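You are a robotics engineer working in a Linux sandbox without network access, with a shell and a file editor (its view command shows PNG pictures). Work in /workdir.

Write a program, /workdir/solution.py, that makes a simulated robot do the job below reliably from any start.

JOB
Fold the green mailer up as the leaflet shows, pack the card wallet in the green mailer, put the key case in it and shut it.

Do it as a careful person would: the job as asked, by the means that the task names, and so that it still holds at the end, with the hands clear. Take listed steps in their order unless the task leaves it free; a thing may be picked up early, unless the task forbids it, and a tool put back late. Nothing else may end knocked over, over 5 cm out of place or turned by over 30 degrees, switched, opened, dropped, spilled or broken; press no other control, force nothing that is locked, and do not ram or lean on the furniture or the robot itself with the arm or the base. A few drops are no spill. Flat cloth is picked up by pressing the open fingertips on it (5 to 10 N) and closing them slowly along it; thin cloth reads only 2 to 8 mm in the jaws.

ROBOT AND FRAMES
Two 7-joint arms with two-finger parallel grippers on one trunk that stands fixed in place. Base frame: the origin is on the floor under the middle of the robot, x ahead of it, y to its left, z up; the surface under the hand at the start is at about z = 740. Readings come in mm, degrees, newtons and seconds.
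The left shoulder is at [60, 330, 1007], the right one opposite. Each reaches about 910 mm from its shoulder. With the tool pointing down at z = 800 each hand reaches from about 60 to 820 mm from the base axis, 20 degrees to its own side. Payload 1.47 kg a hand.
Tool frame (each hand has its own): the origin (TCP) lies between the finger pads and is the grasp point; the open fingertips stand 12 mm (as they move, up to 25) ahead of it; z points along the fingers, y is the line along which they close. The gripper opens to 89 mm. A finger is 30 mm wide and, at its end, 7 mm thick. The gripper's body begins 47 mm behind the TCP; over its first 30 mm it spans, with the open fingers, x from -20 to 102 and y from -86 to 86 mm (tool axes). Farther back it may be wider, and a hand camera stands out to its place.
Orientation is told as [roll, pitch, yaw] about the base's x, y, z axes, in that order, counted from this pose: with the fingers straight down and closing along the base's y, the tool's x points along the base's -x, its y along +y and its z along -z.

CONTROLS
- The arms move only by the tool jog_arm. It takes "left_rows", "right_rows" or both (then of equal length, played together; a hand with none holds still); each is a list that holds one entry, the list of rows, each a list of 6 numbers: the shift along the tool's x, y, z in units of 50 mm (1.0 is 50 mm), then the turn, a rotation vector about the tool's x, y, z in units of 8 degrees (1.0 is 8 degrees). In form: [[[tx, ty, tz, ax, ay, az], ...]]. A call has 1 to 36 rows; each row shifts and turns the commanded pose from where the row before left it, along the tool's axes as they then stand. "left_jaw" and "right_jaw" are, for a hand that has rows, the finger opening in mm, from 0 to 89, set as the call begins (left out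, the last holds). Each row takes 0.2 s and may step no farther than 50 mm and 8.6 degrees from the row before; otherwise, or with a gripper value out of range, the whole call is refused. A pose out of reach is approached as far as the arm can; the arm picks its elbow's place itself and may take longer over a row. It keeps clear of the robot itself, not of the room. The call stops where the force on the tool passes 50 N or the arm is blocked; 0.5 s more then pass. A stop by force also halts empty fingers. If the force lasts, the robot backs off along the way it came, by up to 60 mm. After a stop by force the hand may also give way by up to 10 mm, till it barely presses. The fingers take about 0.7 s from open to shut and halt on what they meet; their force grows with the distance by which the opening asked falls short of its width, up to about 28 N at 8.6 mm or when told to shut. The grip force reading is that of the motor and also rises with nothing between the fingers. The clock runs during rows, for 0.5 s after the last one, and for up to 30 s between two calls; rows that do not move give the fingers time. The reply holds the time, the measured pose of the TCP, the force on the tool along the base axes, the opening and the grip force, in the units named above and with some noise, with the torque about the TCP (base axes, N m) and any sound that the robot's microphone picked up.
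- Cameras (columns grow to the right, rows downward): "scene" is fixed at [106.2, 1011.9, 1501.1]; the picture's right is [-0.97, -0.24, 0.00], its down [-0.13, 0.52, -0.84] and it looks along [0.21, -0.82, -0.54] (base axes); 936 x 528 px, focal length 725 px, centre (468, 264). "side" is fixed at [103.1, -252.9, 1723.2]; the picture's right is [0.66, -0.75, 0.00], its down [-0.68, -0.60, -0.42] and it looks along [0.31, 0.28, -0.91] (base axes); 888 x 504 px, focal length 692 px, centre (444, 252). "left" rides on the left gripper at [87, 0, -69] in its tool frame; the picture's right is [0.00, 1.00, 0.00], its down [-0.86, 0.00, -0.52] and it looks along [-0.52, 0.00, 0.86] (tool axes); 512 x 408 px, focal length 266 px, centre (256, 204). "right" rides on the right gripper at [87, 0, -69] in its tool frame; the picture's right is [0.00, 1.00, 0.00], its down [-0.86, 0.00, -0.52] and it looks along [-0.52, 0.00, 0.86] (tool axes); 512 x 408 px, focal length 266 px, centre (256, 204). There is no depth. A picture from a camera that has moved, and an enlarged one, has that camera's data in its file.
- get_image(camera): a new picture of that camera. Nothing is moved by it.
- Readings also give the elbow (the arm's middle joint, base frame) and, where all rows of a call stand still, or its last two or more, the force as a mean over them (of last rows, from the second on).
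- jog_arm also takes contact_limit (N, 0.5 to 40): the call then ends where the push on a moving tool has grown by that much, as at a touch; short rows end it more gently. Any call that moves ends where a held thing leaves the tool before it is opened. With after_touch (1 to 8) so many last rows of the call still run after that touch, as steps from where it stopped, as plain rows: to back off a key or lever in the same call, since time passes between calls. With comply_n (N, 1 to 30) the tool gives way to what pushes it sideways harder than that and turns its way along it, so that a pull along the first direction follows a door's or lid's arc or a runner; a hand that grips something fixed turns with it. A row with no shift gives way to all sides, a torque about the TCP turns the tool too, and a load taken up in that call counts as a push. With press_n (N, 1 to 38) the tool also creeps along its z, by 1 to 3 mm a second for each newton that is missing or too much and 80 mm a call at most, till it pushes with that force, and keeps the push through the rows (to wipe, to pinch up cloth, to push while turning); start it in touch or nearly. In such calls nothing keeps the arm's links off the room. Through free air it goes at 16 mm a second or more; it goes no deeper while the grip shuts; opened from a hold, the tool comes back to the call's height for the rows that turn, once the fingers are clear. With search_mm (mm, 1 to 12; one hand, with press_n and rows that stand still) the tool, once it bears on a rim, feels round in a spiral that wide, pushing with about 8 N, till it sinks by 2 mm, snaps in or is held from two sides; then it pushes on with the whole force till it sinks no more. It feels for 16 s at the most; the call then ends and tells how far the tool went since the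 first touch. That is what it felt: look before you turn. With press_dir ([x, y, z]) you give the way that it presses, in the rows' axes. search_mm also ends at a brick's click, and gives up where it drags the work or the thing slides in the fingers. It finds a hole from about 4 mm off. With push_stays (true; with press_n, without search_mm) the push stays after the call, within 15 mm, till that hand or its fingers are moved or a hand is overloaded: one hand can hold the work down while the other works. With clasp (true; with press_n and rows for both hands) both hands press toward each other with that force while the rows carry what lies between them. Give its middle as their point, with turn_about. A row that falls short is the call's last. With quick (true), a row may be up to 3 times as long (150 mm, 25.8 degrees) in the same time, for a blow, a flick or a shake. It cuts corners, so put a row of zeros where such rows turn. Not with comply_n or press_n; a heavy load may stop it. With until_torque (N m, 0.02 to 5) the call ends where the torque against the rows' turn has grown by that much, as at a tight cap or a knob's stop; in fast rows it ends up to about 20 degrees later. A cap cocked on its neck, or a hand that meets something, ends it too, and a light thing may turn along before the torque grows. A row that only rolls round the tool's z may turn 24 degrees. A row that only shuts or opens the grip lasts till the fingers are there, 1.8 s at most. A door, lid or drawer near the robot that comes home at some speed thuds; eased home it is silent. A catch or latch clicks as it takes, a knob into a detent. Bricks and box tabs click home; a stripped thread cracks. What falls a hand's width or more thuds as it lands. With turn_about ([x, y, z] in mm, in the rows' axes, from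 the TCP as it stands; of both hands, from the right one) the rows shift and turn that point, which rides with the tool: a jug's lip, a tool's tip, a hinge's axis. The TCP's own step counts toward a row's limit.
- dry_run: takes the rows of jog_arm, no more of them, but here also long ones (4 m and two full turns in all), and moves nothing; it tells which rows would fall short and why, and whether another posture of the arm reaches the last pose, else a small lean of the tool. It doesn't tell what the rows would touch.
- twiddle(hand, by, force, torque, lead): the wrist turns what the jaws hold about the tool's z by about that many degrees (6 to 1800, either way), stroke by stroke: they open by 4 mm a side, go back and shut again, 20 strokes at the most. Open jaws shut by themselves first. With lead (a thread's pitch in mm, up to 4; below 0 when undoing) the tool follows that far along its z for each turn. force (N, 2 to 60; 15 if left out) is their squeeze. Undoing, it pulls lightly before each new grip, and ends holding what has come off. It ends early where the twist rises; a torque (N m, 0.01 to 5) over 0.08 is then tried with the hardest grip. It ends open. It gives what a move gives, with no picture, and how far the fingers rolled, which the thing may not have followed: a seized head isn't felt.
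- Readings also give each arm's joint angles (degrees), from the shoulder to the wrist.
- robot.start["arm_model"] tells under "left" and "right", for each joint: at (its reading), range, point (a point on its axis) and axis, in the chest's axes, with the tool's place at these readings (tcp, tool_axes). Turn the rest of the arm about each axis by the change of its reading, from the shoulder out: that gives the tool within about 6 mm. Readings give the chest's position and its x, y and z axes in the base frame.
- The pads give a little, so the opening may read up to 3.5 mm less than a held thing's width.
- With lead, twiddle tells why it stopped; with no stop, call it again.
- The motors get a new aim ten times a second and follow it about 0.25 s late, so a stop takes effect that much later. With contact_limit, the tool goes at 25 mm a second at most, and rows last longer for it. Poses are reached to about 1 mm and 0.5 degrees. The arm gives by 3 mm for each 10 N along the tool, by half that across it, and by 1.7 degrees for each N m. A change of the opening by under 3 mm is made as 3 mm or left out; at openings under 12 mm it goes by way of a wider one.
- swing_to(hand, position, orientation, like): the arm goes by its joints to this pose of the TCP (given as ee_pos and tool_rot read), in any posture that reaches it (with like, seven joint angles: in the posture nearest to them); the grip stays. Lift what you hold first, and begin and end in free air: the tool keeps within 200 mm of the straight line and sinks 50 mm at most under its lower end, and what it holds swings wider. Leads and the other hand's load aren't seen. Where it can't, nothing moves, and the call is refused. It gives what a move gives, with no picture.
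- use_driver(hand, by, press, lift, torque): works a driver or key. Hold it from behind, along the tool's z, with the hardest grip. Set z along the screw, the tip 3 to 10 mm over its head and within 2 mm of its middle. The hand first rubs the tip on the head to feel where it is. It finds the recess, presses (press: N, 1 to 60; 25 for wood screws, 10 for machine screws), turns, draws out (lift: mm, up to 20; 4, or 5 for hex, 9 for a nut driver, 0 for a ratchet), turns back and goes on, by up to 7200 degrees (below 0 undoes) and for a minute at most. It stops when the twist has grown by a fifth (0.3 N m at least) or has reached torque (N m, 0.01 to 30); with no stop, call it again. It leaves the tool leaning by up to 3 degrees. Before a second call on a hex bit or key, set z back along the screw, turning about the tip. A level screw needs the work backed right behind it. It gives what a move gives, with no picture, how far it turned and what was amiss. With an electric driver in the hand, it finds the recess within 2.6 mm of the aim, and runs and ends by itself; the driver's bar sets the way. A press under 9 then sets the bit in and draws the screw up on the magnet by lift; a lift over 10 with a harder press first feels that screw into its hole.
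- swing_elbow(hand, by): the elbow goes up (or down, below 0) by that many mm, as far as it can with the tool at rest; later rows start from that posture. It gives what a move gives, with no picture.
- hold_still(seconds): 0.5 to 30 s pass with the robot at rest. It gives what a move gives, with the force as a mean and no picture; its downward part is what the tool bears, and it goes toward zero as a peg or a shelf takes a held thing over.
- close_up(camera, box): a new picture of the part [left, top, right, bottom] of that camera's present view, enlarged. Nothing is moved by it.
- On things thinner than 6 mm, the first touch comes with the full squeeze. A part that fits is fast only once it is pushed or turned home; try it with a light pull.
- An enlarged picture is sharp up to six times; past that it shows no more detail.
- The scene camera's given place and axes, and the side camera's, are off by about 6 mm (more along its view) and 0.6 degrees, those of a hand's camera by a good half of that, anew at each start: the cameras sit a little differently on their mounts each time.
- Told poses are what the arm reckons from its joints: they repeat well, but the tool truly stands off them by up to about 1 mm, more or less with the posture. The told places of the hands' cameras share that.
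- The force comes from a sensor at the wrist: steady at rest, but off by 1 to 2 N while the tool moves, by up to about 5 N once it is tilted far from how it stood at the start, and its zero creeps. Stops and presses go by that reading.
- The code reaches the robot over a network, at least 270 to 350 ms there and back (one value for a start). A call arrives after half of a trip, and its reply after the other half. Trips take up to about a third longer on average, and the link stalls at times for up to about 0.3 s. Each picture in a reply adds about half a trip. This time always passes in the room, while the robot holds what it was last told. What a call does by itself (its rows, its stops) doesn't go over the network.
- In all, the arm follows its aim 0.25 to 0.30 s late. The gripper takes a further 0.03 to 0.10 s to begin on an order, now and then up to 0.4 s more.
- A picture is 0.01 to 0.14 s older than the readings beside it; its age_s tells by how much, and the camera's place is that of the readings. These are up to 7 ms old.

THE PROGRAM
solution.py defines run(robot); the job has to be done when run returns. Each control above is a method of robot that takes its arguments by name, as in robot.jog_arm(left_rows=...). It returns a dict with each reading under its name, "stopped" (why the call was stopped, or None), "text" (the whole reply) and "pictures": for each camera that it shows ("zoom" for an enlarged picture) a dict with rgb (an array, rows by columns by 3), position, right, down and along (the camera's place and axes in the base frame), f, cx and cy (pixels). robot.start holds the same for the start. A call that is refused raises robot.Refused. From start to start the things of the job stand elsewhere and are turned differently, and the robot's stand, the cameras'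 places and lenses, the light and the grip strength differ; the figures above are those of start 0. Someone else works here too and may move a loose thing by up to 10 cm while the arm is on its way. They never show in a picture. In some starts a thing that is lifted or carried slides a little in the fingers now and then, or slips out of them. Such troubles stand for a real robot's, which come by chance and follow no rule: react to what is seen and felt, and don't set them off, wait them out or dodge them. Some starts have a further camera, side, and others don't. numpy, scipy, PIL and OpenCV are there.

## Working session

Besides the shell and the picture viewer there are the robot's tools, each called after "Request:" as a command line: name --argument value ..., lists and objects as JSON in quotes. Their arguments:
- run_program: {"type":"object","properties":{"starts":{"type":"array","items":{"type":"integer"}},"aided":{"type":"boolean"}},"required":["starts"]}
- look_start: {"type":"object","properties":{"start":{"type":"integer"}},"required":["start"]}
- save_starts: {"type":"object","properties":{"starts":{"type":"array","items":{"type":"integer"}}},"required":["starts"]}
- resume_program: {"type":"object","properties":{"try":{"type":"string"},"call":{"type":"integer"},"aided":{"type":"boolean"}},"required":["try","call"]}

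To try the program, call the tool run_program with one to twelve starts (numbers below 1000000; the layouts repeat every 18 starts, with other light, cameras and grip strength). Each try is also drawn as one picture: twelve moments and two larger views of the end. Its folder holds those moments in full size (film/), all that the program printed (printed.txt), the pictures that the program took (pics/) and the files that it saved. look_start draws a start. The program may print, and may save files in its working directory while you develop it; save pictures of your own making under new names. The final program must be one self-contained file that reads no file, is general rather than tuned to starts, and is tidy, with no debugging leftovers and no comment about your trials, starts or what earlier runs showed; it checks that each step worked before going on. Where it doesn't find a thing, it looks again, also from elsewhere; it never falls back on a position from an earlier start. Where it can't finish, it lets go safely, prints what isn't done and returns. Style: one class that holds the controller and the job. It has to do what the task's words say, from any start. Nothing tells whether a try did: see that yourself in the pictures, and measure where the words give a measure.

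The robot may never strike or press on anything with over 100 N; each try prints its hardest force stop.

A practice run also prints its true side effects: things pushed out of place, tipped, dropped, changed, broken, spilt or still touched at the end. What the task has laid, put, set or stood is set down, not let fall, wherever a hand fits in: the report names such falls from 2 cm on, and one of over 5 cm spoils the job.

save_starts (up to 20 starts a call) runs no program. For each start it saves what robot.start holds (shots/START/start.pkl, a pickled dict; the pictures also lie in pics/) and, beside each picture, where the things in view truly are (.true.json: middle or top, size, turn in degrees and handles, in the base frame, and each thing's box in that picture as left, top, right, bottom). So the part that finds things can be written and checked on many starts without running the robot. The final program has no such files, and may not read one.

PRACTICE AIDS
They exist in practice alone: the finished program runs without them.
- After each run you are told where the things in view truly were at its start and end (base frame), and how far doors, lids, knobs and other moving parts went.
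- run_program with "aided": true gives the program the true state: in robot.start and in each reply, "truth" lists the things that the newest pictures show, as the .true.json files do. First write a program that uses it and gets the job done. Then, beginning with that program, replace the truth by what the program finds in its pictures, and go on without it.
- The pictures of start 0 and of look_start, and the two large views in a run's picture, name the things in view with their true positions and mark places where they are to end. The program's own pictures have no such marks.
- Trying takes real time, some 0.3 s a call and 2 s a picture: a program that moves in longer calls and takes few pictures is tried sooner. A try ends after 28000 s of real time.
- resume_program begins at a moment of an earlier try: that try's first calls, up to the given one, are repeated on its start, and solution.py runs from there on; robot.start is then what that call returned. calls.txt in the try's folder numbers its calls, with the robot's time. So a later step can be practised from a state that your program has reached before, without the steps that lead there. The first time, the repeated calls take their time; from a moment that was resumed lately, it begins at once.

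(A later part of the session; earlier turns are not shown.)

```bash
cd /workdir && cat dev.py mk.py mock.py lg.sh sq.sh ed.py t7.py
```

```text
# ---------------------------------------------------------------- development wrapper (not part of the final program)
import json, time, traceback
np.set_printoptions(precision=1, suppress=True, linewidth=250)
SHORT = {'front wall': 'front', 'back wall': 'back', 'lid': 'lid', 'tuck flap': 'tuck'}
for _n, _s in (('left', 1), ('right', -1)):
    SHORT.update({f'{_n} front ear': ('front ear', _s), f'{_n} back ear': ('back ear', _s), f'{_n} lid wing': ('wing', _s),
                  f'{_n} outer wall': ('outer', _s), f'{_n} wall top': ('top', _s), f'{_n} inner wall': ('inner', _s)})
def nm(k): return {'front': 'F', 'back': 'B', 'lid': 'L', 'tuck': 'T'}[k] if isinstance(k, str) else 'lr'[k[1] < 0] + ''.join(w[0] for w in k[0].split())
LOG = open('log.txt', 'w'); STATES = open('states.txt', 'w')
def log(*a): LOG.write(' '.join(map(str, a)) + '\n'); LOG.flush()
_print = print
def print(*a): _print(*a); log('PRINT', *a)

class Proxy:
    def __init__(s, r):
        s.r, s.start, s.Refused, s.n, s.tr, s.ang, s.job = r, dict(r.start), r.Refused, RESUME.get('call', 0), {}, {}, None
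        s.truth(r.start)
    def truth(s, r):
        for t in r.get('truth') or []:
            o = s.tr.get(t['name'])
            if o and not t['name'].startswith('green mailer ') and np.linalg.norm(vec(*o['centre']) - t['centre']) > 4 and t['name'] != 'green mailer': log('   MOVED', t['name'], vec(*t['centre']) - o['centre'], 'to', vec(*t['centre']), t.get('yaw'))
            if o and t['name'] == 'green mailer' and np.linalg.norm(vec(*o['centre']) - t['centre']) > 15: log('   MOVED mailer', vec(*t['centre']) - o['centre'])
            s.tr[t['name']] = t
            if t['name'][13:] in SHORT: s.ang[SHORT[t['name'][13:]]] = t['now']
    def place(s):
        m = s.tr.get('green mailer'); return None if not m else vec(*m['centre'][:2], (m['yaw'] + 270) % 360 - 180)
    def __getattr__(s, name):
        def call(**k):
            s.n += 1
            try: r = getattr(s.r, name)(**k)
            except s.Refused as e:
                log(s.n, name, 'REFUSED', e, {a: b for a, b in k.items() if 'rows' not in a}); raise
            old = dict(s.ang); s.truth(r); j = s.job
            if 't' in r: j.now = r
            t = f"{s.n} {name[:5]} t{r.get('t', 0):.0f}"
            for h in HANDS.values():
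                if h + '_rows' in k or k.get('hand') == h:
                    t += f" {h[0]}{j.tip(h)}F{np.round(vec(*r.get(h + '_mean force', r[h + '_wrist_force'])) @ j.axes)}w{r[h + '_width']:.0f}"
            if r.get('stopped'): t += ' STOP ' + r['stopped'][:90]
            extra = [l for l in r['text'].split('\n') if not l.startswith(('t:', 'left_', 'right_', 'chest', 'left joints', 'right joints', 'stopped in', 'stops so far'))]
            if extra and name not in ('get_image', 'close_up'): t += ' TXT ' + ' '.join(extra)[:220]
            t += ' |' + ''.join(f' {nm(a)}{v:.0f}' for a, v in s.ang.items() if abs(v - old.get(a, 0)) > 1.5)
            if s.place() is not None:
                d = s.place() - vec(*[j.state[n] for n in PLACE])
                if np.abs(d).max() > 2.5: t += f' box{np.round(vec(*d[:2], 0) @ j.axes)[:2]}{d[2]:.0f}'
            log(t); return r
        return call

class Dev(MailerJob):
    def report(s, what):
        p = s.robot; t = f"== {what} @{p.n}: {vec(*[s.state[n] for n in PLACE])}"
        if p.place() is not None: t += f" err{vec(*[s.state[n] for n in PLACE]) - p.place()}"
        for k in CREASES:
            if abs(s.state[k]) > 2 or abs(p.ang.get(k, 0)) > 2:
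                t += f" {nm(k)}{s.state[k]:.0f}" + (f"/{p.ang[k]:.0f}" if k in p.ang and abs(p.ang[k] - s.state[k]) > 1.5 else '')
        log(t, f'share{s.share:.2f}')
        STATES.write(repr(dict(call=p.n, what=what, state={k: round(float(v), 2) for k, v in s.state.items()}, truth=p.ang,
                               place=None if p.place() is None else [*map(float, p.place())])) + '\n'); STATES.flush()
    share = 0
    def fit(s, *a): s.share = super().fit(*a); return s.share
    def survey(s):
        if RESUME:
            s.state.update(RESUME['state']); s.looking = RESUME.get('looking', True)
            s.robot.start['pictures'] = {h: s.robot.r.get_image(camera=h)['pictures'][h] for h in HANDS.values()}; s.robot.n += 2
            return
        super().survey(); s.report('survey'); log('   mounts', vec(*[s.state[k] for k in MOUNTS]))
    def look(s, e):
        try: super().look(e)
        finally: s.report('look')
    def glance(s, *a):
        try: super().glance(*a)
        finally:
            if s.script is None: s.report('glance')
    def spot(s, name, view, floor=0):
        f = super().spot(name, view, floor); T = s.robot.tr.get(name)
        log('   spot', name, view['camera'], f and f[0], f and T and (f[0] - T['centre'], round((f[1] - T['yaw'] + 90) % 180 - 90, 1))); return f
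    def posture(s, h, p):
        c = super().posture(h, p)
        if c[0] > 5: log('   posture', h, round(c[0]), c[1])
        return c
    def perform(s, stroke, *a):
        log('## ', stroke.__name__, a)
        if stroke.__name__ in STOP_AT: raise SystemExit
        super().perform(stroke, *a)

def run(robot):
    p = Proxy(robot); j = p.job = Dev(p); t = time.time()
    try: MAIN(j)
    except SystemExit: pass
    except Exception: log(traceback.format_exc())
    log('real', round(time.time() - t), 'from', time.strftime('%H:%M:%S', time.gmtime(t)))
"""mk.py [--resume RUN CALL] [--stop a,b] [--main code] [--add file] | --final"""
import sys,glob
a=sys.argv[1:]; src=open('job.py').read()
if '--final' not in a:
    opt=lambda k,d=None,n=1:(a[a.index(k)+n] if k in a else d)
    res={}
    if '--resume' in a:
        call=int(opt('--resume',n=2)); st=[eval(l) for l in open(glob.glob(f"runs/{opt('--resume')}*")[0]+'/states.txt')]
        res=dict([x for x in st if x['call']<=call][-1]); res['looking']=res['call']==call; res['call']=call
    src+=f"\nRESUME = {res!r}\nSTOP_AT = {opt('--stop','').split(',')!r}\ndef MAIN(j):\n    {opt('--main','j.work()')}\n"+open('dev.py').read()
    if '--add' in a: src+='\n'+open(opt('--add')).read()
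compile(src,'s','exec'); open('solution.py','w').write(src)
import pickle,json,sys,time,inspect
import numpy as np
from scipy.spatial import cKDTree
G={}; exec(open('chk.py').read(),G); gripper=G['gripper']
exec(open('job.py').read())
np.set_printoptions(precision=0,suppress=True,linewidth=200)
LAY=json.load(open('layouts.json'))
_C={}
def cloud(w):
    w=int(round(w/10)*10)
    if w not in _C: _C[w]=np.vstack(list(gripper(min(w,89)).values()))[::5]
    return _C[w]
class Refused(Exception): pass
class Rob:
    Refused=Refused
    def __init__(s,k):
        s.start=pickle.load(open(f'shots/{k}/start.pkl','rb')); s.r=dict(s.start); s.r.pop('pictures'); s.t=0; s.calls=0; s.reset()
    def reset(s): s.w=dict(room=99,miss=0,hands=999,arms=999,thing=(999,''),cost=0)
    def out(s,h):
        j=s.j; tcp,fr,pts,_=j.chain(h,np.array([s.r[h+'_joint angles']]))
        s.r[h+'_ee_pos']=s.cmd[h][0]; s.r[h+'_tool_rot']=Rotation.from_matrix(s.cmd[h][1]@DOWN).as_euler('xyz',degrees=True)
        s.pts[h]=np.vstack([np.linspace(pts[0,3],pts[0,5],8),np.linspace(pts[0,5],pts[0,6],3),np.linspace(pts[0,6],tcp[0]-130*fr[0,:,2],3)])
    def check(s):
        X={h:cloud(s.r[h+'_width'])@s.cmd[h][1].T+s.cmd[h][0] for h in s.cmd}
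        if np.linalg.norm(s.cmd['left'][0]-s.cmd['right'][0])<330: s.w['hands']=min(s.w['hands'],cKDTree(X['left']).query(X['right'],distance_upper_bound=60)[0].min())
        s.w['arms']=min(s.w['arms'],np.linalg.norm(s.pts['left'][:,None]-s.pts['right'],axis=2).min())
        for n,t in s.things.items():
            if n==s.skip: continue
            for h in X:
                Y=np.abs((X[h]-t['centre'])@turn('z',t['yaw']))-np.array(t['size'])/2
                d=np.linalg.norm(Y.clip(0),axis=1).min()
                if d<s.w['thing'][0]: s.w['thing']=(d,n)
    def step(s,h):
        q,m,_=s.j.follow(h,np.array([s.r[h+'_joint angles']]),s.cmd[h],6); lo,hi=np.transpose(s.start['arm_model'][h]['range'])
        s.r[h+'_joint angles']=q[0]; room=np.minimum(q[0]-lo,hi-q[0])
        if room.min()<s.w['room']: s.w['room']=room.min(); s.w['joint']=h[0]+str(room.argmin()+1)+'@'+str([f.lineno for f in inspect.stack(0) if f.filename=='<string>' and f.function not in('play','hold','perform','move','over','press','pin','pursue','work','bend','fold_tray','shut','pack','fold_back','shift','swing','<lambda>')][:1])
        s.w['miss']=max(s.w['miss'],m[0]*200); s.out(h)
    def jog_arm(s,**k):
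        s.calls+=1; hs=[h for h in s.cmd if h+'_rows' in k]; n=len(k[hs[0]+'_rows'][0]); assert 1<=n<=36 and all(len(k[h+'_rows'][0])==n for h in hs); s.t+=.2*n+.9
        for h in hs:
            if h+'_jaw' in k: assert 0<=k[h+'_jaw']<=89; s.r[h+'_width']=k[h+'_jaw']
        for i in range(n):
            moved=False
            for h in hs:
                row=np.array(k[h+'_rows'][0][i]); assert np.linalg.norm(row[:3])<=1.0001 and np.linalg.norm(row[3:])*8<=8.6,row
                if np.abs(row).max()<1e-9: continue
                p,Q=s.cmd[h]; s.cmd[h]=(p+Q@row[:3]*50,Q@spin(np.radians(row[3:]*8))); s.step(h); moved=True
            if moved: s.check()
        return dict(s.r,text='heard: click',stopped=None)
    def swing_to(s,hand,position,orientation,like):
        s.calls+=1; s.t+=3; s.cmd[hand]=(np.array(position),turn('xyz',orientation)@DOWN); s.r[hand+'_joint angles']=like; s.step(hand); s.check()
        return dict(s.r)
    def hold_still(s,seconds): s.calls+=1; s.t+=seconds; return dict(s.r)
class M(MailerJob):
    def __init__(s,r,k):
        super().__init__(r); r.j=s; r.cmd=dict(s.aim); r.pts={}; [r.out(h) for h in r.cmd]; s.L=LAY[str(k)]; s.k=k
        r.things={n:dict(t) for n,t in s.L.items() if 'mailer' not in n and 'centre' in t and 'size' in t}; r.skip=None; s.out=[]
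    def posture(s,h,p):
        c=super().posture(h,p); s.known[tuple(c[1])]=c[0]; return c
    known={}
    def swing(s,hand,pose,joints=None):
        super().swing(hand,pose,joints)
        if joints is not None: s.robot.w['cost']=max(s.robot.w['cost'],s.known.get(tuple(joints),0))
    def rep(s,what):
        w=s.robot.w; t=''
        if w['room']<3.5: t+=f" room{w['room']:.0f}({w['joint']})"
        if w['cost']>16: t+=f" cost{w['cost']:.0f}"
        if w['miss']>1: t+=f" miss{w['miss']:.0f}"
        if w['hands']<4: t+=f" hands{w['hands']:.0f}"
        if w['arms']<118: t+=f" arms{w['arms']:.0f}"
        if w['thing'][0]<4: t+=f" {w['thing'][1]}:{w['thing'][0]:.0f}"
        if t: s.out.append(f'{what}{s.side:+d}:{t}')
        s.robot.reset()
    def survey(s):
        m=s.L['green mailer']; s.state.update(x=m['centre'][0],y=m['centre'][1],heading=m['yaw']+90)
        for post in (230,0),(-70,180): s.take_posts(*post)
        s.rep('survey')
    def withdraw(s):
        s.robot.skip=None; w=dict(s.robot.w); super().withdraw(); s.robot.w=w; s.rep(s.last)
    def perform(s,stroke,*a): s.last=stroke.__name__; super().perform(stroke,*a)
    def look(s,e):
        if not s.looking: s.take_posts()
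        s.state.update(e); s.robot.t+=3; s.rep('look')
    def glance(s,*a): pass
    def snap(s,*a,**k): s.robot.calls+=1
    def spot(s,name,view,floor=0): t=s.robot.things[name]; return np.array(t['centre'],float),t['yaw']
    def carry(s,name,spot,heading):
        s.robot.skip=name; s.last='carry'; s.item=name; super().carry(name,spot,heading); t=s.robot.things[name]
        t['centre']=s.origin+turn('z',s.state['heading'])@spot+8*UP; t['yaw']=s.state['heading']+heading
    def pinch(s,hand,what,a,b,jaw=0): s.grip(hand,jaw,5)
def one(k):
    r=Rob(k); j=M(r,k); t=time.time(); j.work()
    return f"{k} th{j.state['heading']:.0f} x{j.state['x']:.0f} y{j.state['y']:.0f} t{r.t:.0f} calls{r.calls} cpu{time.time()-t:.0f} | "+' | '.join(j.out)
if __name__=='__main__':
    from multiprocessing import Pool
    for o in Pool(2).imap(one,[int(a) for a in sys.argv[1:]] or range(18)): print(o,flush=True)
#!/bin/bash
# lg.sh [run prefix] [grep pattern]
d=$(ls -d /workdir/runs/${1}* | tail -1)
grep -E "${2:-^==|^##|STOP|TXT|REFUSED|PRINT|Error|File|real|spot|posture|mounts}" $d/log.txt | sed -E 's/ +/ /g; s/\[ /[/g; s/\. / /g; s/\.\]/]/g' | cut -c1-${W:-210}
#!/bin/bash
sed -E 's/ +/ /g; s/\[ /[/g; s/\. / /g; s/\.\]/]/g; s/jog_a //; s/-0([] ])/0\1/g; s/; the commanded pose.*\|/|/; s/the force on the tool passed its limit at/F/; s/ \(the reading[^|]*//' | cut -c1-${W:-170}
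s=open('job.py').read()
def rep(a,b,n=1):
    global s
    assert s.count(a)>=1,a
    if n: assert s.count(a)==n,(s.count(a),a)
    s=s.replace(a,b)
def between(a,b,new):
    global s
    i=s.index(a); j=s.index(b,i); s=s[:i]+new+s[j:]
def save(): open('job.py','w').write(s)
exec(open('off.py').read())
def mk(k,st):
    r=Rb(); r.start=pickle.load(open(f'shots/{k}/start.pkl','rb')); j=MailerJob(r); j.state.update(st); return j
def trace(j,stroke,side,*a):
    j.side,j.script=side,{}; stroke(*a); runs,j.script=j.script,None
    for h,poses in runs.items():
        c,q=j.posture(h,poses); Q=[]; x=q[None]
        for p in poses: x=j.follow(h,x,p,6)[0]; Q.append(x[0])
        Q=np.array(Q); pts=j.chain(h,Q)[2]; i=Q[:,3].argmax()
        print(stroke.__name__,side,h,'cost',round(c),'q',Q[i].round(),'elbow',pts[i,3].round(),'wrist',pts[i,5].round(),'sh-wr',np.linalg.norm(pts[i,5]-pts[i,1]).round())
if __name__=='__main__':
    j=mk(12,dict(x=311,y=-10,heading=-19)); m=j.robot.start['arm_model']['right']; print(np.array(m['range']).T); print(j.chain('right',np.zeros((1,7)))[2][0].round(),j.chain('right',np.zeros((1,7)))[3][0].round(1),j.chain('right',np.zeros((1,7)))[0])
    for s in 1,-1: trace(j,j.lift_front,s)
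    j=mk(0,dict(x=322,y=-56,heading=30))
    for s in 1,-1: trace(j,j.crease_back,s)
    j=mk(1,dict(x=345,y=-40,heading=-27)); trace(j,j.raise_back,-1)
    j=mk(10,dict(x=350,y=-8,heading=20)); trace(j,j.fold_ear,1,-1)
```

```bash
cd /workdir && ls runs | tail -12; for s in 18 12; do echo "--- $s"; W=200 ./lg.sh 053_start$s | head -60; done
```

```text
051_start17
051_start18
052_start0
052_start18
053_start1
053_start10
053_start12
053_start14
053_start18
053_start4
053_start7
054_start6
--- 18
== survey @10: [331.9 -56 29.9] err[-1.1 -0 -0.1] share0.85
 mounts [0.4 1.8 -3.8 5.2 3.1 0 0.9 -1.5 -6.6 1.5 2.3 1.3]
## lift_front ({1: 'left', -1: 'right'},)
== look @27: [327 -55.7 29.6] err[-1 -0.7 -0.4] F18 L-2/-0 share0.83
## crease_front ({1: 'left', -1: 'right'},)
== look @46: [323.8 -54 29.5] err[-0.2 -0 0.5] F88 lfe-13 rfe-13 share0.87
 spot card wallet left [408.1 237.6 748 ] (array([-1.9, 0.6, 0 ]), np.float32(-0.4))
 spot key case left [571.9 -317.4 748 ] (array([2.9, -2.4, 0 ]), np.float32(-0.1))
## lift_lid ([1],)
== look @66: [322.7 -55.2 29.6] err[-0.3 -0.2 0.6] F88 L11 lfe-13 rfe-13 share0.87
## raise_back ([1],)
== look @83: [321.7 -56.1 29.8] err[-0.3 -0.1 -0.2] F87 B30 L23/21 lfe-13 rfe-13 share0.91
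## sweep_back ([1, -1],)
94 jog_a t272 l[151.8 -4.6 211.6]F[-0 -0 -0]w0 r[-5.2 -163.8 60.3]F[-0 -0 0]w68 STOP stopped in row 2 (right hand): the held thing left the tool; the commanded pose is now the |
== look @100: [321.4 -56.1 29.7] err[-0.6 -0.1 -0.3] F87 B68 L24 lfe-13 rfe-13 share0.89
## crease_back ([1, -1],)
106 jog_a t304 r[-19.6 10 6.1]F[-3 -2 10]w0 STOP stopped in row 2 (right hand): the force on the tool passed its limit at 86 N (the reading |
PRINT while trying to fold the back wall: stopped in row 2 (right hand): the force on the tool passed its limit at 86 N (the readings are from after the stop); the commanded pose is now the measured o
== look @112: [322.1 -55.4 29.7] err[0.1 -0.4 -0.3] F87 B68 L24 lfe-13 rfe-13 share0.87
## crease_back ([1, -1],)
118 jog_a t343 r[-18.3 10.4 6.4]F[-3 -1 9]w0 STOP stopped in row 2 (right hand): the force on the tool passed its limit at 61 N (the reading |
PRINT while trying to fold the back wall: stopped in row 2 (right hand): the force on the tool passed its limit at 61 N (the readings are from after the stop); the commanded pose is now the measured o
== look @124: [322.8 -54.1 29.7] err[-0.2 -0.1 -0.3] F87 B68 L24 lfe-13 rfe-13 share0.87
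## crease_back ([1, -1],)
130 jog_a t383 r[-21.4 11.9 6.5]F[-1 -0 3]w0 STOP stopped in row 2 (right hand): the force on the tool passed its limit at 79 N (the reading |
PRINT while trying to fold the back wall: stopped in row 2 (right hand): the force on the tool passed its limit at 79 N (the readings are from after the stop); the commanded pose is now the measured o
== look @136: [322.8 -53.9 29.7] err[-0.2 0.1 -0.3] F87 B67 L24 lfe-13 rfe-13 share0.86
## crease_back ([1, -1],)
142 jog_a t422 r[-20.3 11 6.4]F[-2 -1 6]w0 STOP stopped in row 3 (right hand): the force on the tool passed its limit at 75 N (the reading |
PRINT while trying to fold the back wall: stopped in row 3 (right hand): the force on the tool passed its limit at 75 N (the readings are from after the stop); the commanded pose is now the measured o
== look @148: [322.5 -53.8 29.7] err[-0.5 0.2 -0.3] F87 B67 L24 lfe-13 rfe-13 share0.85
PRINT could not fold the back wall; not done: the back wall, the ears, the side walls, packing the card wallet and the key case, shutting the mailer
real 625 from 15:36:04
--- 12
== survey @10: [314.5 -12.8 -18.7] err[-0.5 0.2 0.3] share0.85
 mounts [-0.9 -2.7 -5.1 -1.9 -2.4 0.7 -2.3 -2.6 5.2 -2.1 -2.2 1.4]
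## lift_front ({1: 'left', -1: 'right'},)
== look @27: [310.5 -9.5 -19.1] err[-0.5 0.5 -0.1] share0.83
## lift_front ({1: 'left', -1: 'right'},)
== look @44: [307.3 -5.3 -19.6] err[-0.7 -0.3 0.4] L-2/-0 share0.84
## lift_front ({1: 'left', -1: 'right'},)
== look @61: [304.9 -1.2 -20 ] err[-1.1 -0.2 -0 ] F2/0 L-2/-0 share0.84
## lift_front ({1: 'left', -1: 'right'},)
== look @78: [302.2 2.4 -20.6] err[-0.8 0.4 0.4] F2/0 share0.83
PRINT could not fold the front wall; not done: the front wall, the back wall, the ears, the side walls, packing the card wallet and the key case, shutting the mailer
real 321 from 15:36:04
```

```bash
cd /workdir && for s in 7; do echo "--- $s"; W=200 ./lg.sh 053_start$s | tail -48; done; ls runs/053_start7/pics | tail -30
```

```text
--- 7
 spot card wallet left None None
 spot card wallet right [364.8 170.4 751 ] (array([-5.2, 5.4, 0 ]), np.float32(-1.7))
 spot key case left [623.6 -243 748 ] (array([1.6, -1 , 0 ]), np.float32(-0.5))
## lift_lid ([1],)
== look @90: [437.2 1 21.3] err[-0.8 -0 0.3] F88 L9/11 lfe-12 rfe-14 share0.80
## raise_back ([1],)
== look @107: [436.3 -0 21.2] err[-0.7 1 0.2] F87 B28 L24 lfe-12 rfe-14 share0.84
## sweep_back ([1, -1],)
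118 jog_a t322 l[154.4 8.6 216.4]F[1 -1 0]w0 r[-4.9 -165.4 67.5]F[-0 -0 0]w69 STOP stopped in row 3 (right hand): the held thing left the tool; the commanded pose is now the |
== look @124: [435.5 -0.7 21 ] err[-0.5 0.3 -0 ] F88 B65 L26 lfe-12 rfe-14 share0.81
## crease_back ([1, -1],)
== look @145: [434 -1.8 20.7] err[0 1.2 -0.3] F88 B83 L-26 lfe-12 lbe-14 rfe-14 rbe-15/-13 share0.83
 spot card wallet left None None
 spot card wallet right [362.8 172.5 748 ] (array([-5.2, 10.5, -3 ]), np.float32(-0.1))
 spot card wallet left None None
 spot card wallet right [363 171.1 748 ] (array([-5 , 9.1, -3 ]), np.float32(-0.1))
## stroke ([1], [90, -90], (90, -90))
 spot card wallet left None None
PRINT while trying to move the card wallet: the card wallet has moved
== look @158: [433.8 -2.1 20.7] err[-0.2 0.9 -0.3] F88 B83 L-27 lfe-12 lbe-14 rfe-14 rbe-15/-13 share0.83
 spot card wallet left None None
 spot card wallet right [362.5 170.4 748 ] (array([-5.5, 8.4, -3 ]), np.float32(-1.2))
 spot card wallet left None None
 spot card wallet right [361.9 170.5 748 ] (array([-6.1, 8.5, -3 ]), np.float32(-1.2))
## stroke ([1], [90, -90], (90, -90))
 spot card wallet left None None
PRINT while trying to move the card wallet: the card wallet has moved
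== look @171: [433.9 -1.9 20.7] err[-0.1 1.1 -0.3] F87 B83 L-26 lfe-12 lbe-14 rfe-14 rbe-15/-13 share0.84
 spot card wallet left None None
 spot card wallet right None None
 spot card wallet left None None
 spot card wallet right [363.1 171.7 748 ] (array([-4.9, 9.7, -3 ]), np.float32(-2.6))
## stroke ([1], [90, -90], (90, -90))
 spot card wallet left None None
PRINT while trying to move the card wallet: the card wallet has moved
== look @184: [434 -1.8 20.7] err[-0 1.2 -0.3] F87 B83 L-26 lfe-12 lbe-14 rfe-14 rbe-15/-13 share0.83
 spot card wallet left None None
 spot card wallet right [362.5 172 748 ] (array([-5.5, 10 , -3 ]), np.float32(-1.3))
 spot card wallet left None None
 spot card wallet right [362.3 172.2 748 ] (array([-5.7, 10.2, -3 ]), np.float32(-1.0))
## stroke ([1], [90, -90], (90, -90))
 spot card wallet left None None
PRINT while trying to move the card wallet: the card wallet has moved
== look @197: [433.9 -1.9 20.7] err[-0.1 1.1 -0.3] F88 B83 L-26 lfe-12 lbe-14 rfe-14 rbe-15/-13 share0.84
 spot card wallet left None None
 spot card wallet right None None
PRINT could not move the card wallet; not done: the back wall, the ears, the side walls, packing the card wallet and the key case, shutting the mailer
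real 733 from 15:36:28
211_right.json
211_right.png
212_left.json
212_left.png
213_right.json
213_right.png
216_left.json
216_left.png
221_zoom.json
221_zoom.png
222_zoom.json
222_zoom.png
223_left.json
223_left.png
224_right.json
224_right.png
225_left.json
225_left.png
226_right.json
226_right.png
230_left.json
230_left.png
235_zoom.json
235_zoom.png
236_zoom.json
236_zoom.png
237_left.json
237_left.png
238_right.json
238_right.png
```

```bash
cd /workdir && cat mont.py; cat off.py; python3 mont.py 2 640 runs/053_start7/pics/225_left.png runs/053_start7/pics/226_right.png runs/053_start7/pics/230_left.png runs/053_start7/pics/235_zoom.png
```

```text
import sys
from PIL import Image
def mont(fs,out='/tmp/a.png',cols=3,w=None):
    ims=[Image.open(f).convert('RGB') for f in fs]
    if w: ims=[i.resize((w,int(i.size[1]*w/i.size[0])),Image.LANCZOS) for i in ims]
    W=max(i.size[0] for i in ims); H=max(i.size[1] for i in ims)
    M=Image.new('RGB',(W*min(cols,len(ims)),H*((len(ims)+cols-1)//cols)))
    for k,i in enumerate(ims): M.paste(i,((k%cols)*W,(k//cols)*H))
    M.save(out)
if __name__=='__main__':
    mont(sys.argv[3:],cols=int(sys.argv[1]),w=int(sys.argv[2]) or None)
"""offline helpers: looks(run) -> list of (entry, before, views)"""
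import json,glob,pickle,sys,os
from PIL import Image
exec(open('/workdir/job.py').read())
np.set_printoptions(precision=1,suppress=True,linewidth=200)
class Rb: pass
def nm(k): return {'front': 'F', 'back': 'B', 'lid': 'L', 'tuck': 'T'}[k] if isinstance(k, str) else 'lr'[k[1] < 0] + ''.join(w[0] for w in k[0].split())
def pic(f):
    d={k:(np.array(v) if isinstance(v,list) else v) for k,v in json.load(open(f[:-4]+'.json')).items()}; d['rgb']=np.array(Image.open(f).convert('RGB')); return d
def job():
    r=Rb(); r.start=pickle.load(open('/workdir/shots/0/start.pkl','rb')); return MailerJob(r)
def looks(run):
    d=glob.glob(f'/workdir/runs/{run}*')[0]; st=[eval(l) for l in open(d+'/states.txt')]
    z=sorted(glob.glob(d+'/pics/*_zoom.png')); n=lambda f:int(os.path.basename(f).split('_')[0])
    pairs=[(a,b) for a,b in zip(z,z[1:]) if n(b)==n(a)+1]
    L=[(e,p) for p,e in zip(st,st[1:]) if e['what']=='look']
    return [(e,p,pr) for (e,p),pr in zip(L,pairs)]
def views(j,pr): return [j.view(h,pic(f)) for h,f in zip(HANDS.values(),pr)]
def truth(e): return {**e['state'],**e['truth'],**dict(zip(PLACE,e['place']))}
def draw(j,v,state,scale=2):
    old=j.state; j.state=dict(state); im=cv2.resize(np.uint8(v['rgb'].clip(0,255))[...,::-1],None,fx=scale,fy=scale,interpolation=cv2.INTER_CUBIC); im=np.uint8((im*1.3).clip(0,255))
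    m=j.match(v,4); px=j.project(v,j.state,j.edges(j.state,m[0]))[0]
    for p,f,c in zip(px,m[2],m[3]):
        cv2.circle(im,tuple(np.int32(p*scale)),1,(0,0,255),-1)
        if c>0.1: cv2.circle(im,tuple(np.int32(f*scale)),1,(0,255,255),-1)
    j.state=old; return im
```

View /tmp/a.png

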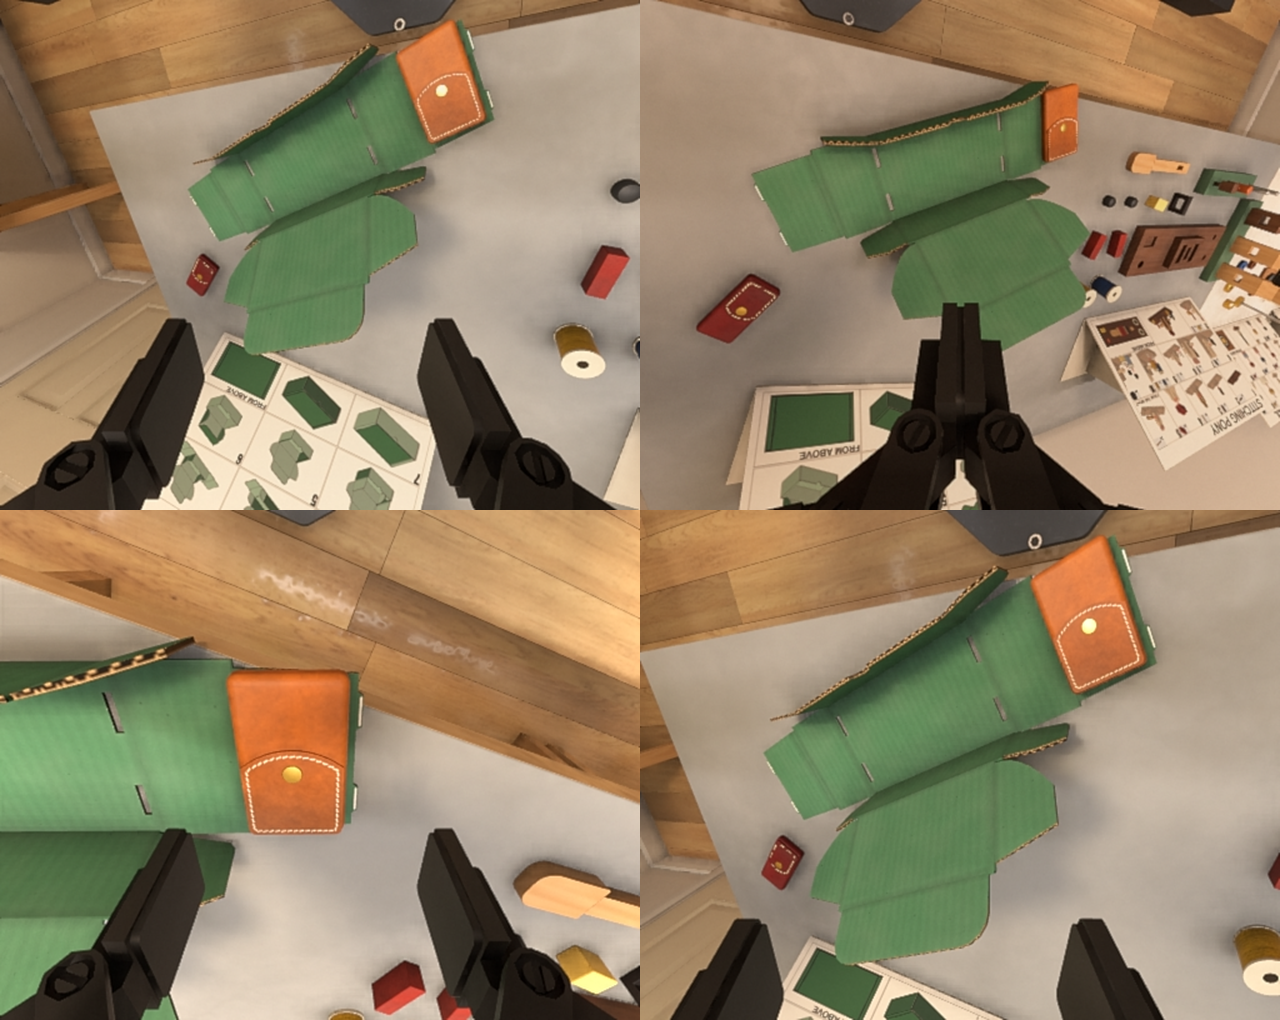

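```bash
cd /workdir && grep -nE "^(10[1-6]|11[4-8]|13[8-9]|14[0-2]) " runs/053_start18/log.txt | ./sq.sh; echo; grep -E "^(1[0-9]|2[0-3]) " runs/053_start12/log.txt | ./sq.sh; ls runs/053_start18; head -c 1500 runs/053_start18/calls.txt; python3 t7.py
```

```text
122:101 swing t293 r[-97.1 -123.1 282.4]F[0 0 0]w68 |
123:102 swing t298 l[181.7 71.1 276.9]F[0 0 0]w0 |
124:103 t300 r[-20.2 9 175.9]F[0 0 1]w0 |
125:104 t302 r[-20.1 9.1 15.2]F[0 0 0]w0 |
126:105 t303 r[-19.9 9.8 6.1]F[-8 -3 21]w0 |
127:106 t304 r[-19.6 10 6.1]F[-3 -2 10]w0 STOP stopped in row 2 (right hand): F 86 N|
138:114 swing t337 l[182 70.7 277 ]F[-1 0 0]w0 |
139:115 t339 r[-20 9.8 176.5]F[0 0 0]w0 |
140:116 t341 r[-19.9 10.2 15.5]F[0 0 0]w0 |
141:117 t342 r[-19.6 9.5 6.8]F[-2 0 5]w0 |
142:118 t343 r[-18.3 10.4 6.4]F[-3 -1 9]w0 STOP stopped in row 2 (right hand): F 61 N|
168:138 swing t415 l[181.8 70.8 276.8]F[-1 0 0]w0 |
169:139 t417 r[-20.5 10.3 176.2]F[0 0 0]w0 |
170:140 t419 r[-19.9 10.1 15.8]F[0 0 0]w0 |
171:141 t420 r[-20.1 10.8 7.3]F[0 0 1]w0 |
172:142 t422 r[-20.3 11 6.4]F[-2 -1 6]w0 STOP stopped in row 3 (right hand): F 75 N|

10 get_i t0 | box[1 -5]1
11 swing t26 r[-79.9 -195.9 287.7]F[0 0 0]w89 |
12 swing t30 l[-29.1 158.4 289.6]F[0 1 1]w89 |
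13 t33 r[-137.6 -30.7 55.3]F[0 0 0]w0 |
14 t35 l[27.3 -29.6 178.4]F[1 0 1]w0 |
15 t37 l[26.7 -29.7 17.7]F[1 1 1]w0 |
16 t38 l[27.2 -29.2 10.3]F[1 1 3]w0 |
17 t41 l[27.2 -29 8.9]F[6 1 30]w0 |
18 t44 r[-133.1 -30.1 4.6]F[0 0 0]w0 |
19 t46 r[-80.9 -31.4 4.3]F[0 0 0]w0 |
20 t54 r[10.8 -31.5 41.4]F[-13 0 -4]w0 |
21 t56 r[-138.8 -27 66.5]F[0 -1 0]w0 |
22 t59 l[-38.4 155.1 268.4]F[1 0 1]w0 r[-81.7 -196.8 274.7]F[0 0 0]w0 | box[-4 2]-0
23 swing t64 l[-38.8 131.8 314.4]F[0 0 2]w0 | box[-4 2]-0
calls.txt
film
film.png
log.txt
pics
printed.txt
solution.py
states.txt
1 6.3 s swing_to
2 10.2 s swing_to
3 11.6 s hold_still
4 11.9 s get_image
5 12.5 s get_image
6 17.3 s swing_to
7 21.3 s swing_to
8 22.6 s hold_still
9 23.0 s get_image
10 23.6 s get_image
11 30.7 s swing_to
12 35.6 s swing_to
13 38.1 s jog_arm
14 40.1 s jog_arm
15 42.2 s jog_arm
16 43.7 s jog_arm
17 46.4 s jog_arm
18 49.1 s jog_arm
19 51.9 s jog_arm
20 60.0 s jog_arm
21 61.2 s jog_arm
22 64.2 s jog_arm
23 69.1 s swing_to
24 75.8 s swing_to
25 77.1 s hold_still
26 77.5 s close_up
27 78.0 s close_up
28 85.6 s swing_to
29 90.5 s swing_to
30 92.7 s jog_arm
31 94.6 s jog_arm
32 96.7 s jog_arm
33 98.1 s jog_arm
34 100.8 s jog_arm
35 102.2 s jog_arm
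36 104.3 s jog_arm
37 111.5 s jog_arm
38 115.6 s jog_arm
39 128.4 s hold_still
40 132.0 s jog_arm
41 134.9 s jog_arm
42 139.9 s swing_to
43 146.5 s swing_to
44 147.8 s hold_still
45 148.2 s close_up
46 148.7 s close_up
47 150.3 s get_image
48 150.8 s get_image
49 153.6 s swing_to
50 155.2 s swing_to
51 157.2 s jog_arm
52 159.5 s jog_arm
53 161.6 s jog_arm
54 163.1 s jog_arm
55 165.8 s jog_arm
56 167.3 s jog_arm
57 169.8 s jog_arm
58 171.5 s jog_arm
59 176.7 s jog_arm
60 178.0 s jog_arm
61 181.2 s jog_arm
62 183.4 s swing_to
63 184.9 s swing_to
64 186.3 s hold_still
65 186.8 s close_up
66 187.3 s close_up
67 193.5 s swing_to
68 195.0 s swing_to
69 197.1 s jog_arm
70 199.4 s jog_arm
71 201.7 s jog_arm
72 203.2 s jog_arm
73 206.0 s jog_arm
74 207.5 s jog_arm
75 210.2 s jog_arm
76 217.5 s jog_arm
77 220.2 s jog_arm
78 224.1 s jog_arm
79 229.[[-175. -116. -175.   -3. -175.  -95. -175.]
 [ 175.  118.  175.  181.  175.  178.  175.]]
[[  60. -330. 1007.]
 [  60. -330. 1007.]
 [  60. -330. 1300.]
 [ 113. -330. 1300.]
 [  35. -330. 1642.]
 [  35. -330. 1642.]
 [ -41. -330. 1740.]] [[ 0.  0.  1.]
 [-0.  1.  0.]
 [ 0. -0.  1.]
 [-0.  1.  0.]
 [ 0. -0.  1.]
 [-0.  1.  0.]
 [ 0. -0.  1.]] [[ -40.8 -329.9 1889.3]]
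lift_front 1 right cost 0 q [ 57. -32.  10. 157.   7.  55. -99.] elbow [  -8. -418. 1283.] wrist [ 137. -127. 1149.] sh-wr 259.0
lift_front 1 left cost 0 q [-10.  -5.  34. 112.  18.  99.   3.] elbow [  84.  304. 1302.] wrist [ 404.  164. 1269.] sh-wr 463.0
lift_front -1 left cost 0 q [  55.   -8.    9.  164.    3.   25. -138.] elbow [  58.  318. 1304.] wrist [ 156.  129. 1025.] sh-wr 223.0
lift_front -1 right cost 0 q [ 24.  21.  14. 131.  41.  41.  21.] elbow [ 195. -256. 1262.] wrist [367. -98. 999.] sh-wr 384.0
crease_back 1 right cost 0 q [-11.   7.  63. 164.  28.  -4. 172.] elbow [ 128. -296. 1295.] wrist [ 195. -156.  979.] sh-wr 222.0
crease_back 1 left cost 0 q [ 21.  21.  25. 136.  47.  26.  30.] elbow [ 190.  257. 1264.] wrist [318.  78. 991.] sh-wr 361.0
crease_back -1 left cost 0 q [  16.  -45.   26.  143.   10.   64. -116.] elbow [-115.  357. 1247.] wrist [ 171.  153. 1257.] sh-wr 326.0
crease_back -1 right cost 0 q [  8.  27.  28. 123.   4.  56.   3.] elbow [ 231. -281. 1246.] wrist [ 411.  -98. 1006.] sh-wr 420.0
raise_back -1 right cost 4 q [-109.   63.  102.  171.  -71.   25.  -93.] elbow [  27. -588. 1151.] wrist [ 245. -343. 1026.] sh-wr 187.0
raise_back -1 left cost 0 q [ -81.   61.  126.  149.  -42.   51. -134.] elbow [ 141.  561. 1176.] wrist [ 289.  243. 1181.] sh-wr 300.0
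fold_ear 1 right cost 0 q [ 29.  11.  14. 148.  20.  15. 115.] elbow [ 145. -268. 1285.] wrist [ 281. -125.  995.] sh-wr 302.0
fold_ear 1 left cost 12 q [-102.   52.  101.  177.  -70.   22.  -89.] elbow [  64.  561. 1195.] wrist [ 210.  308. 1000.] sh-wr 152.0
```

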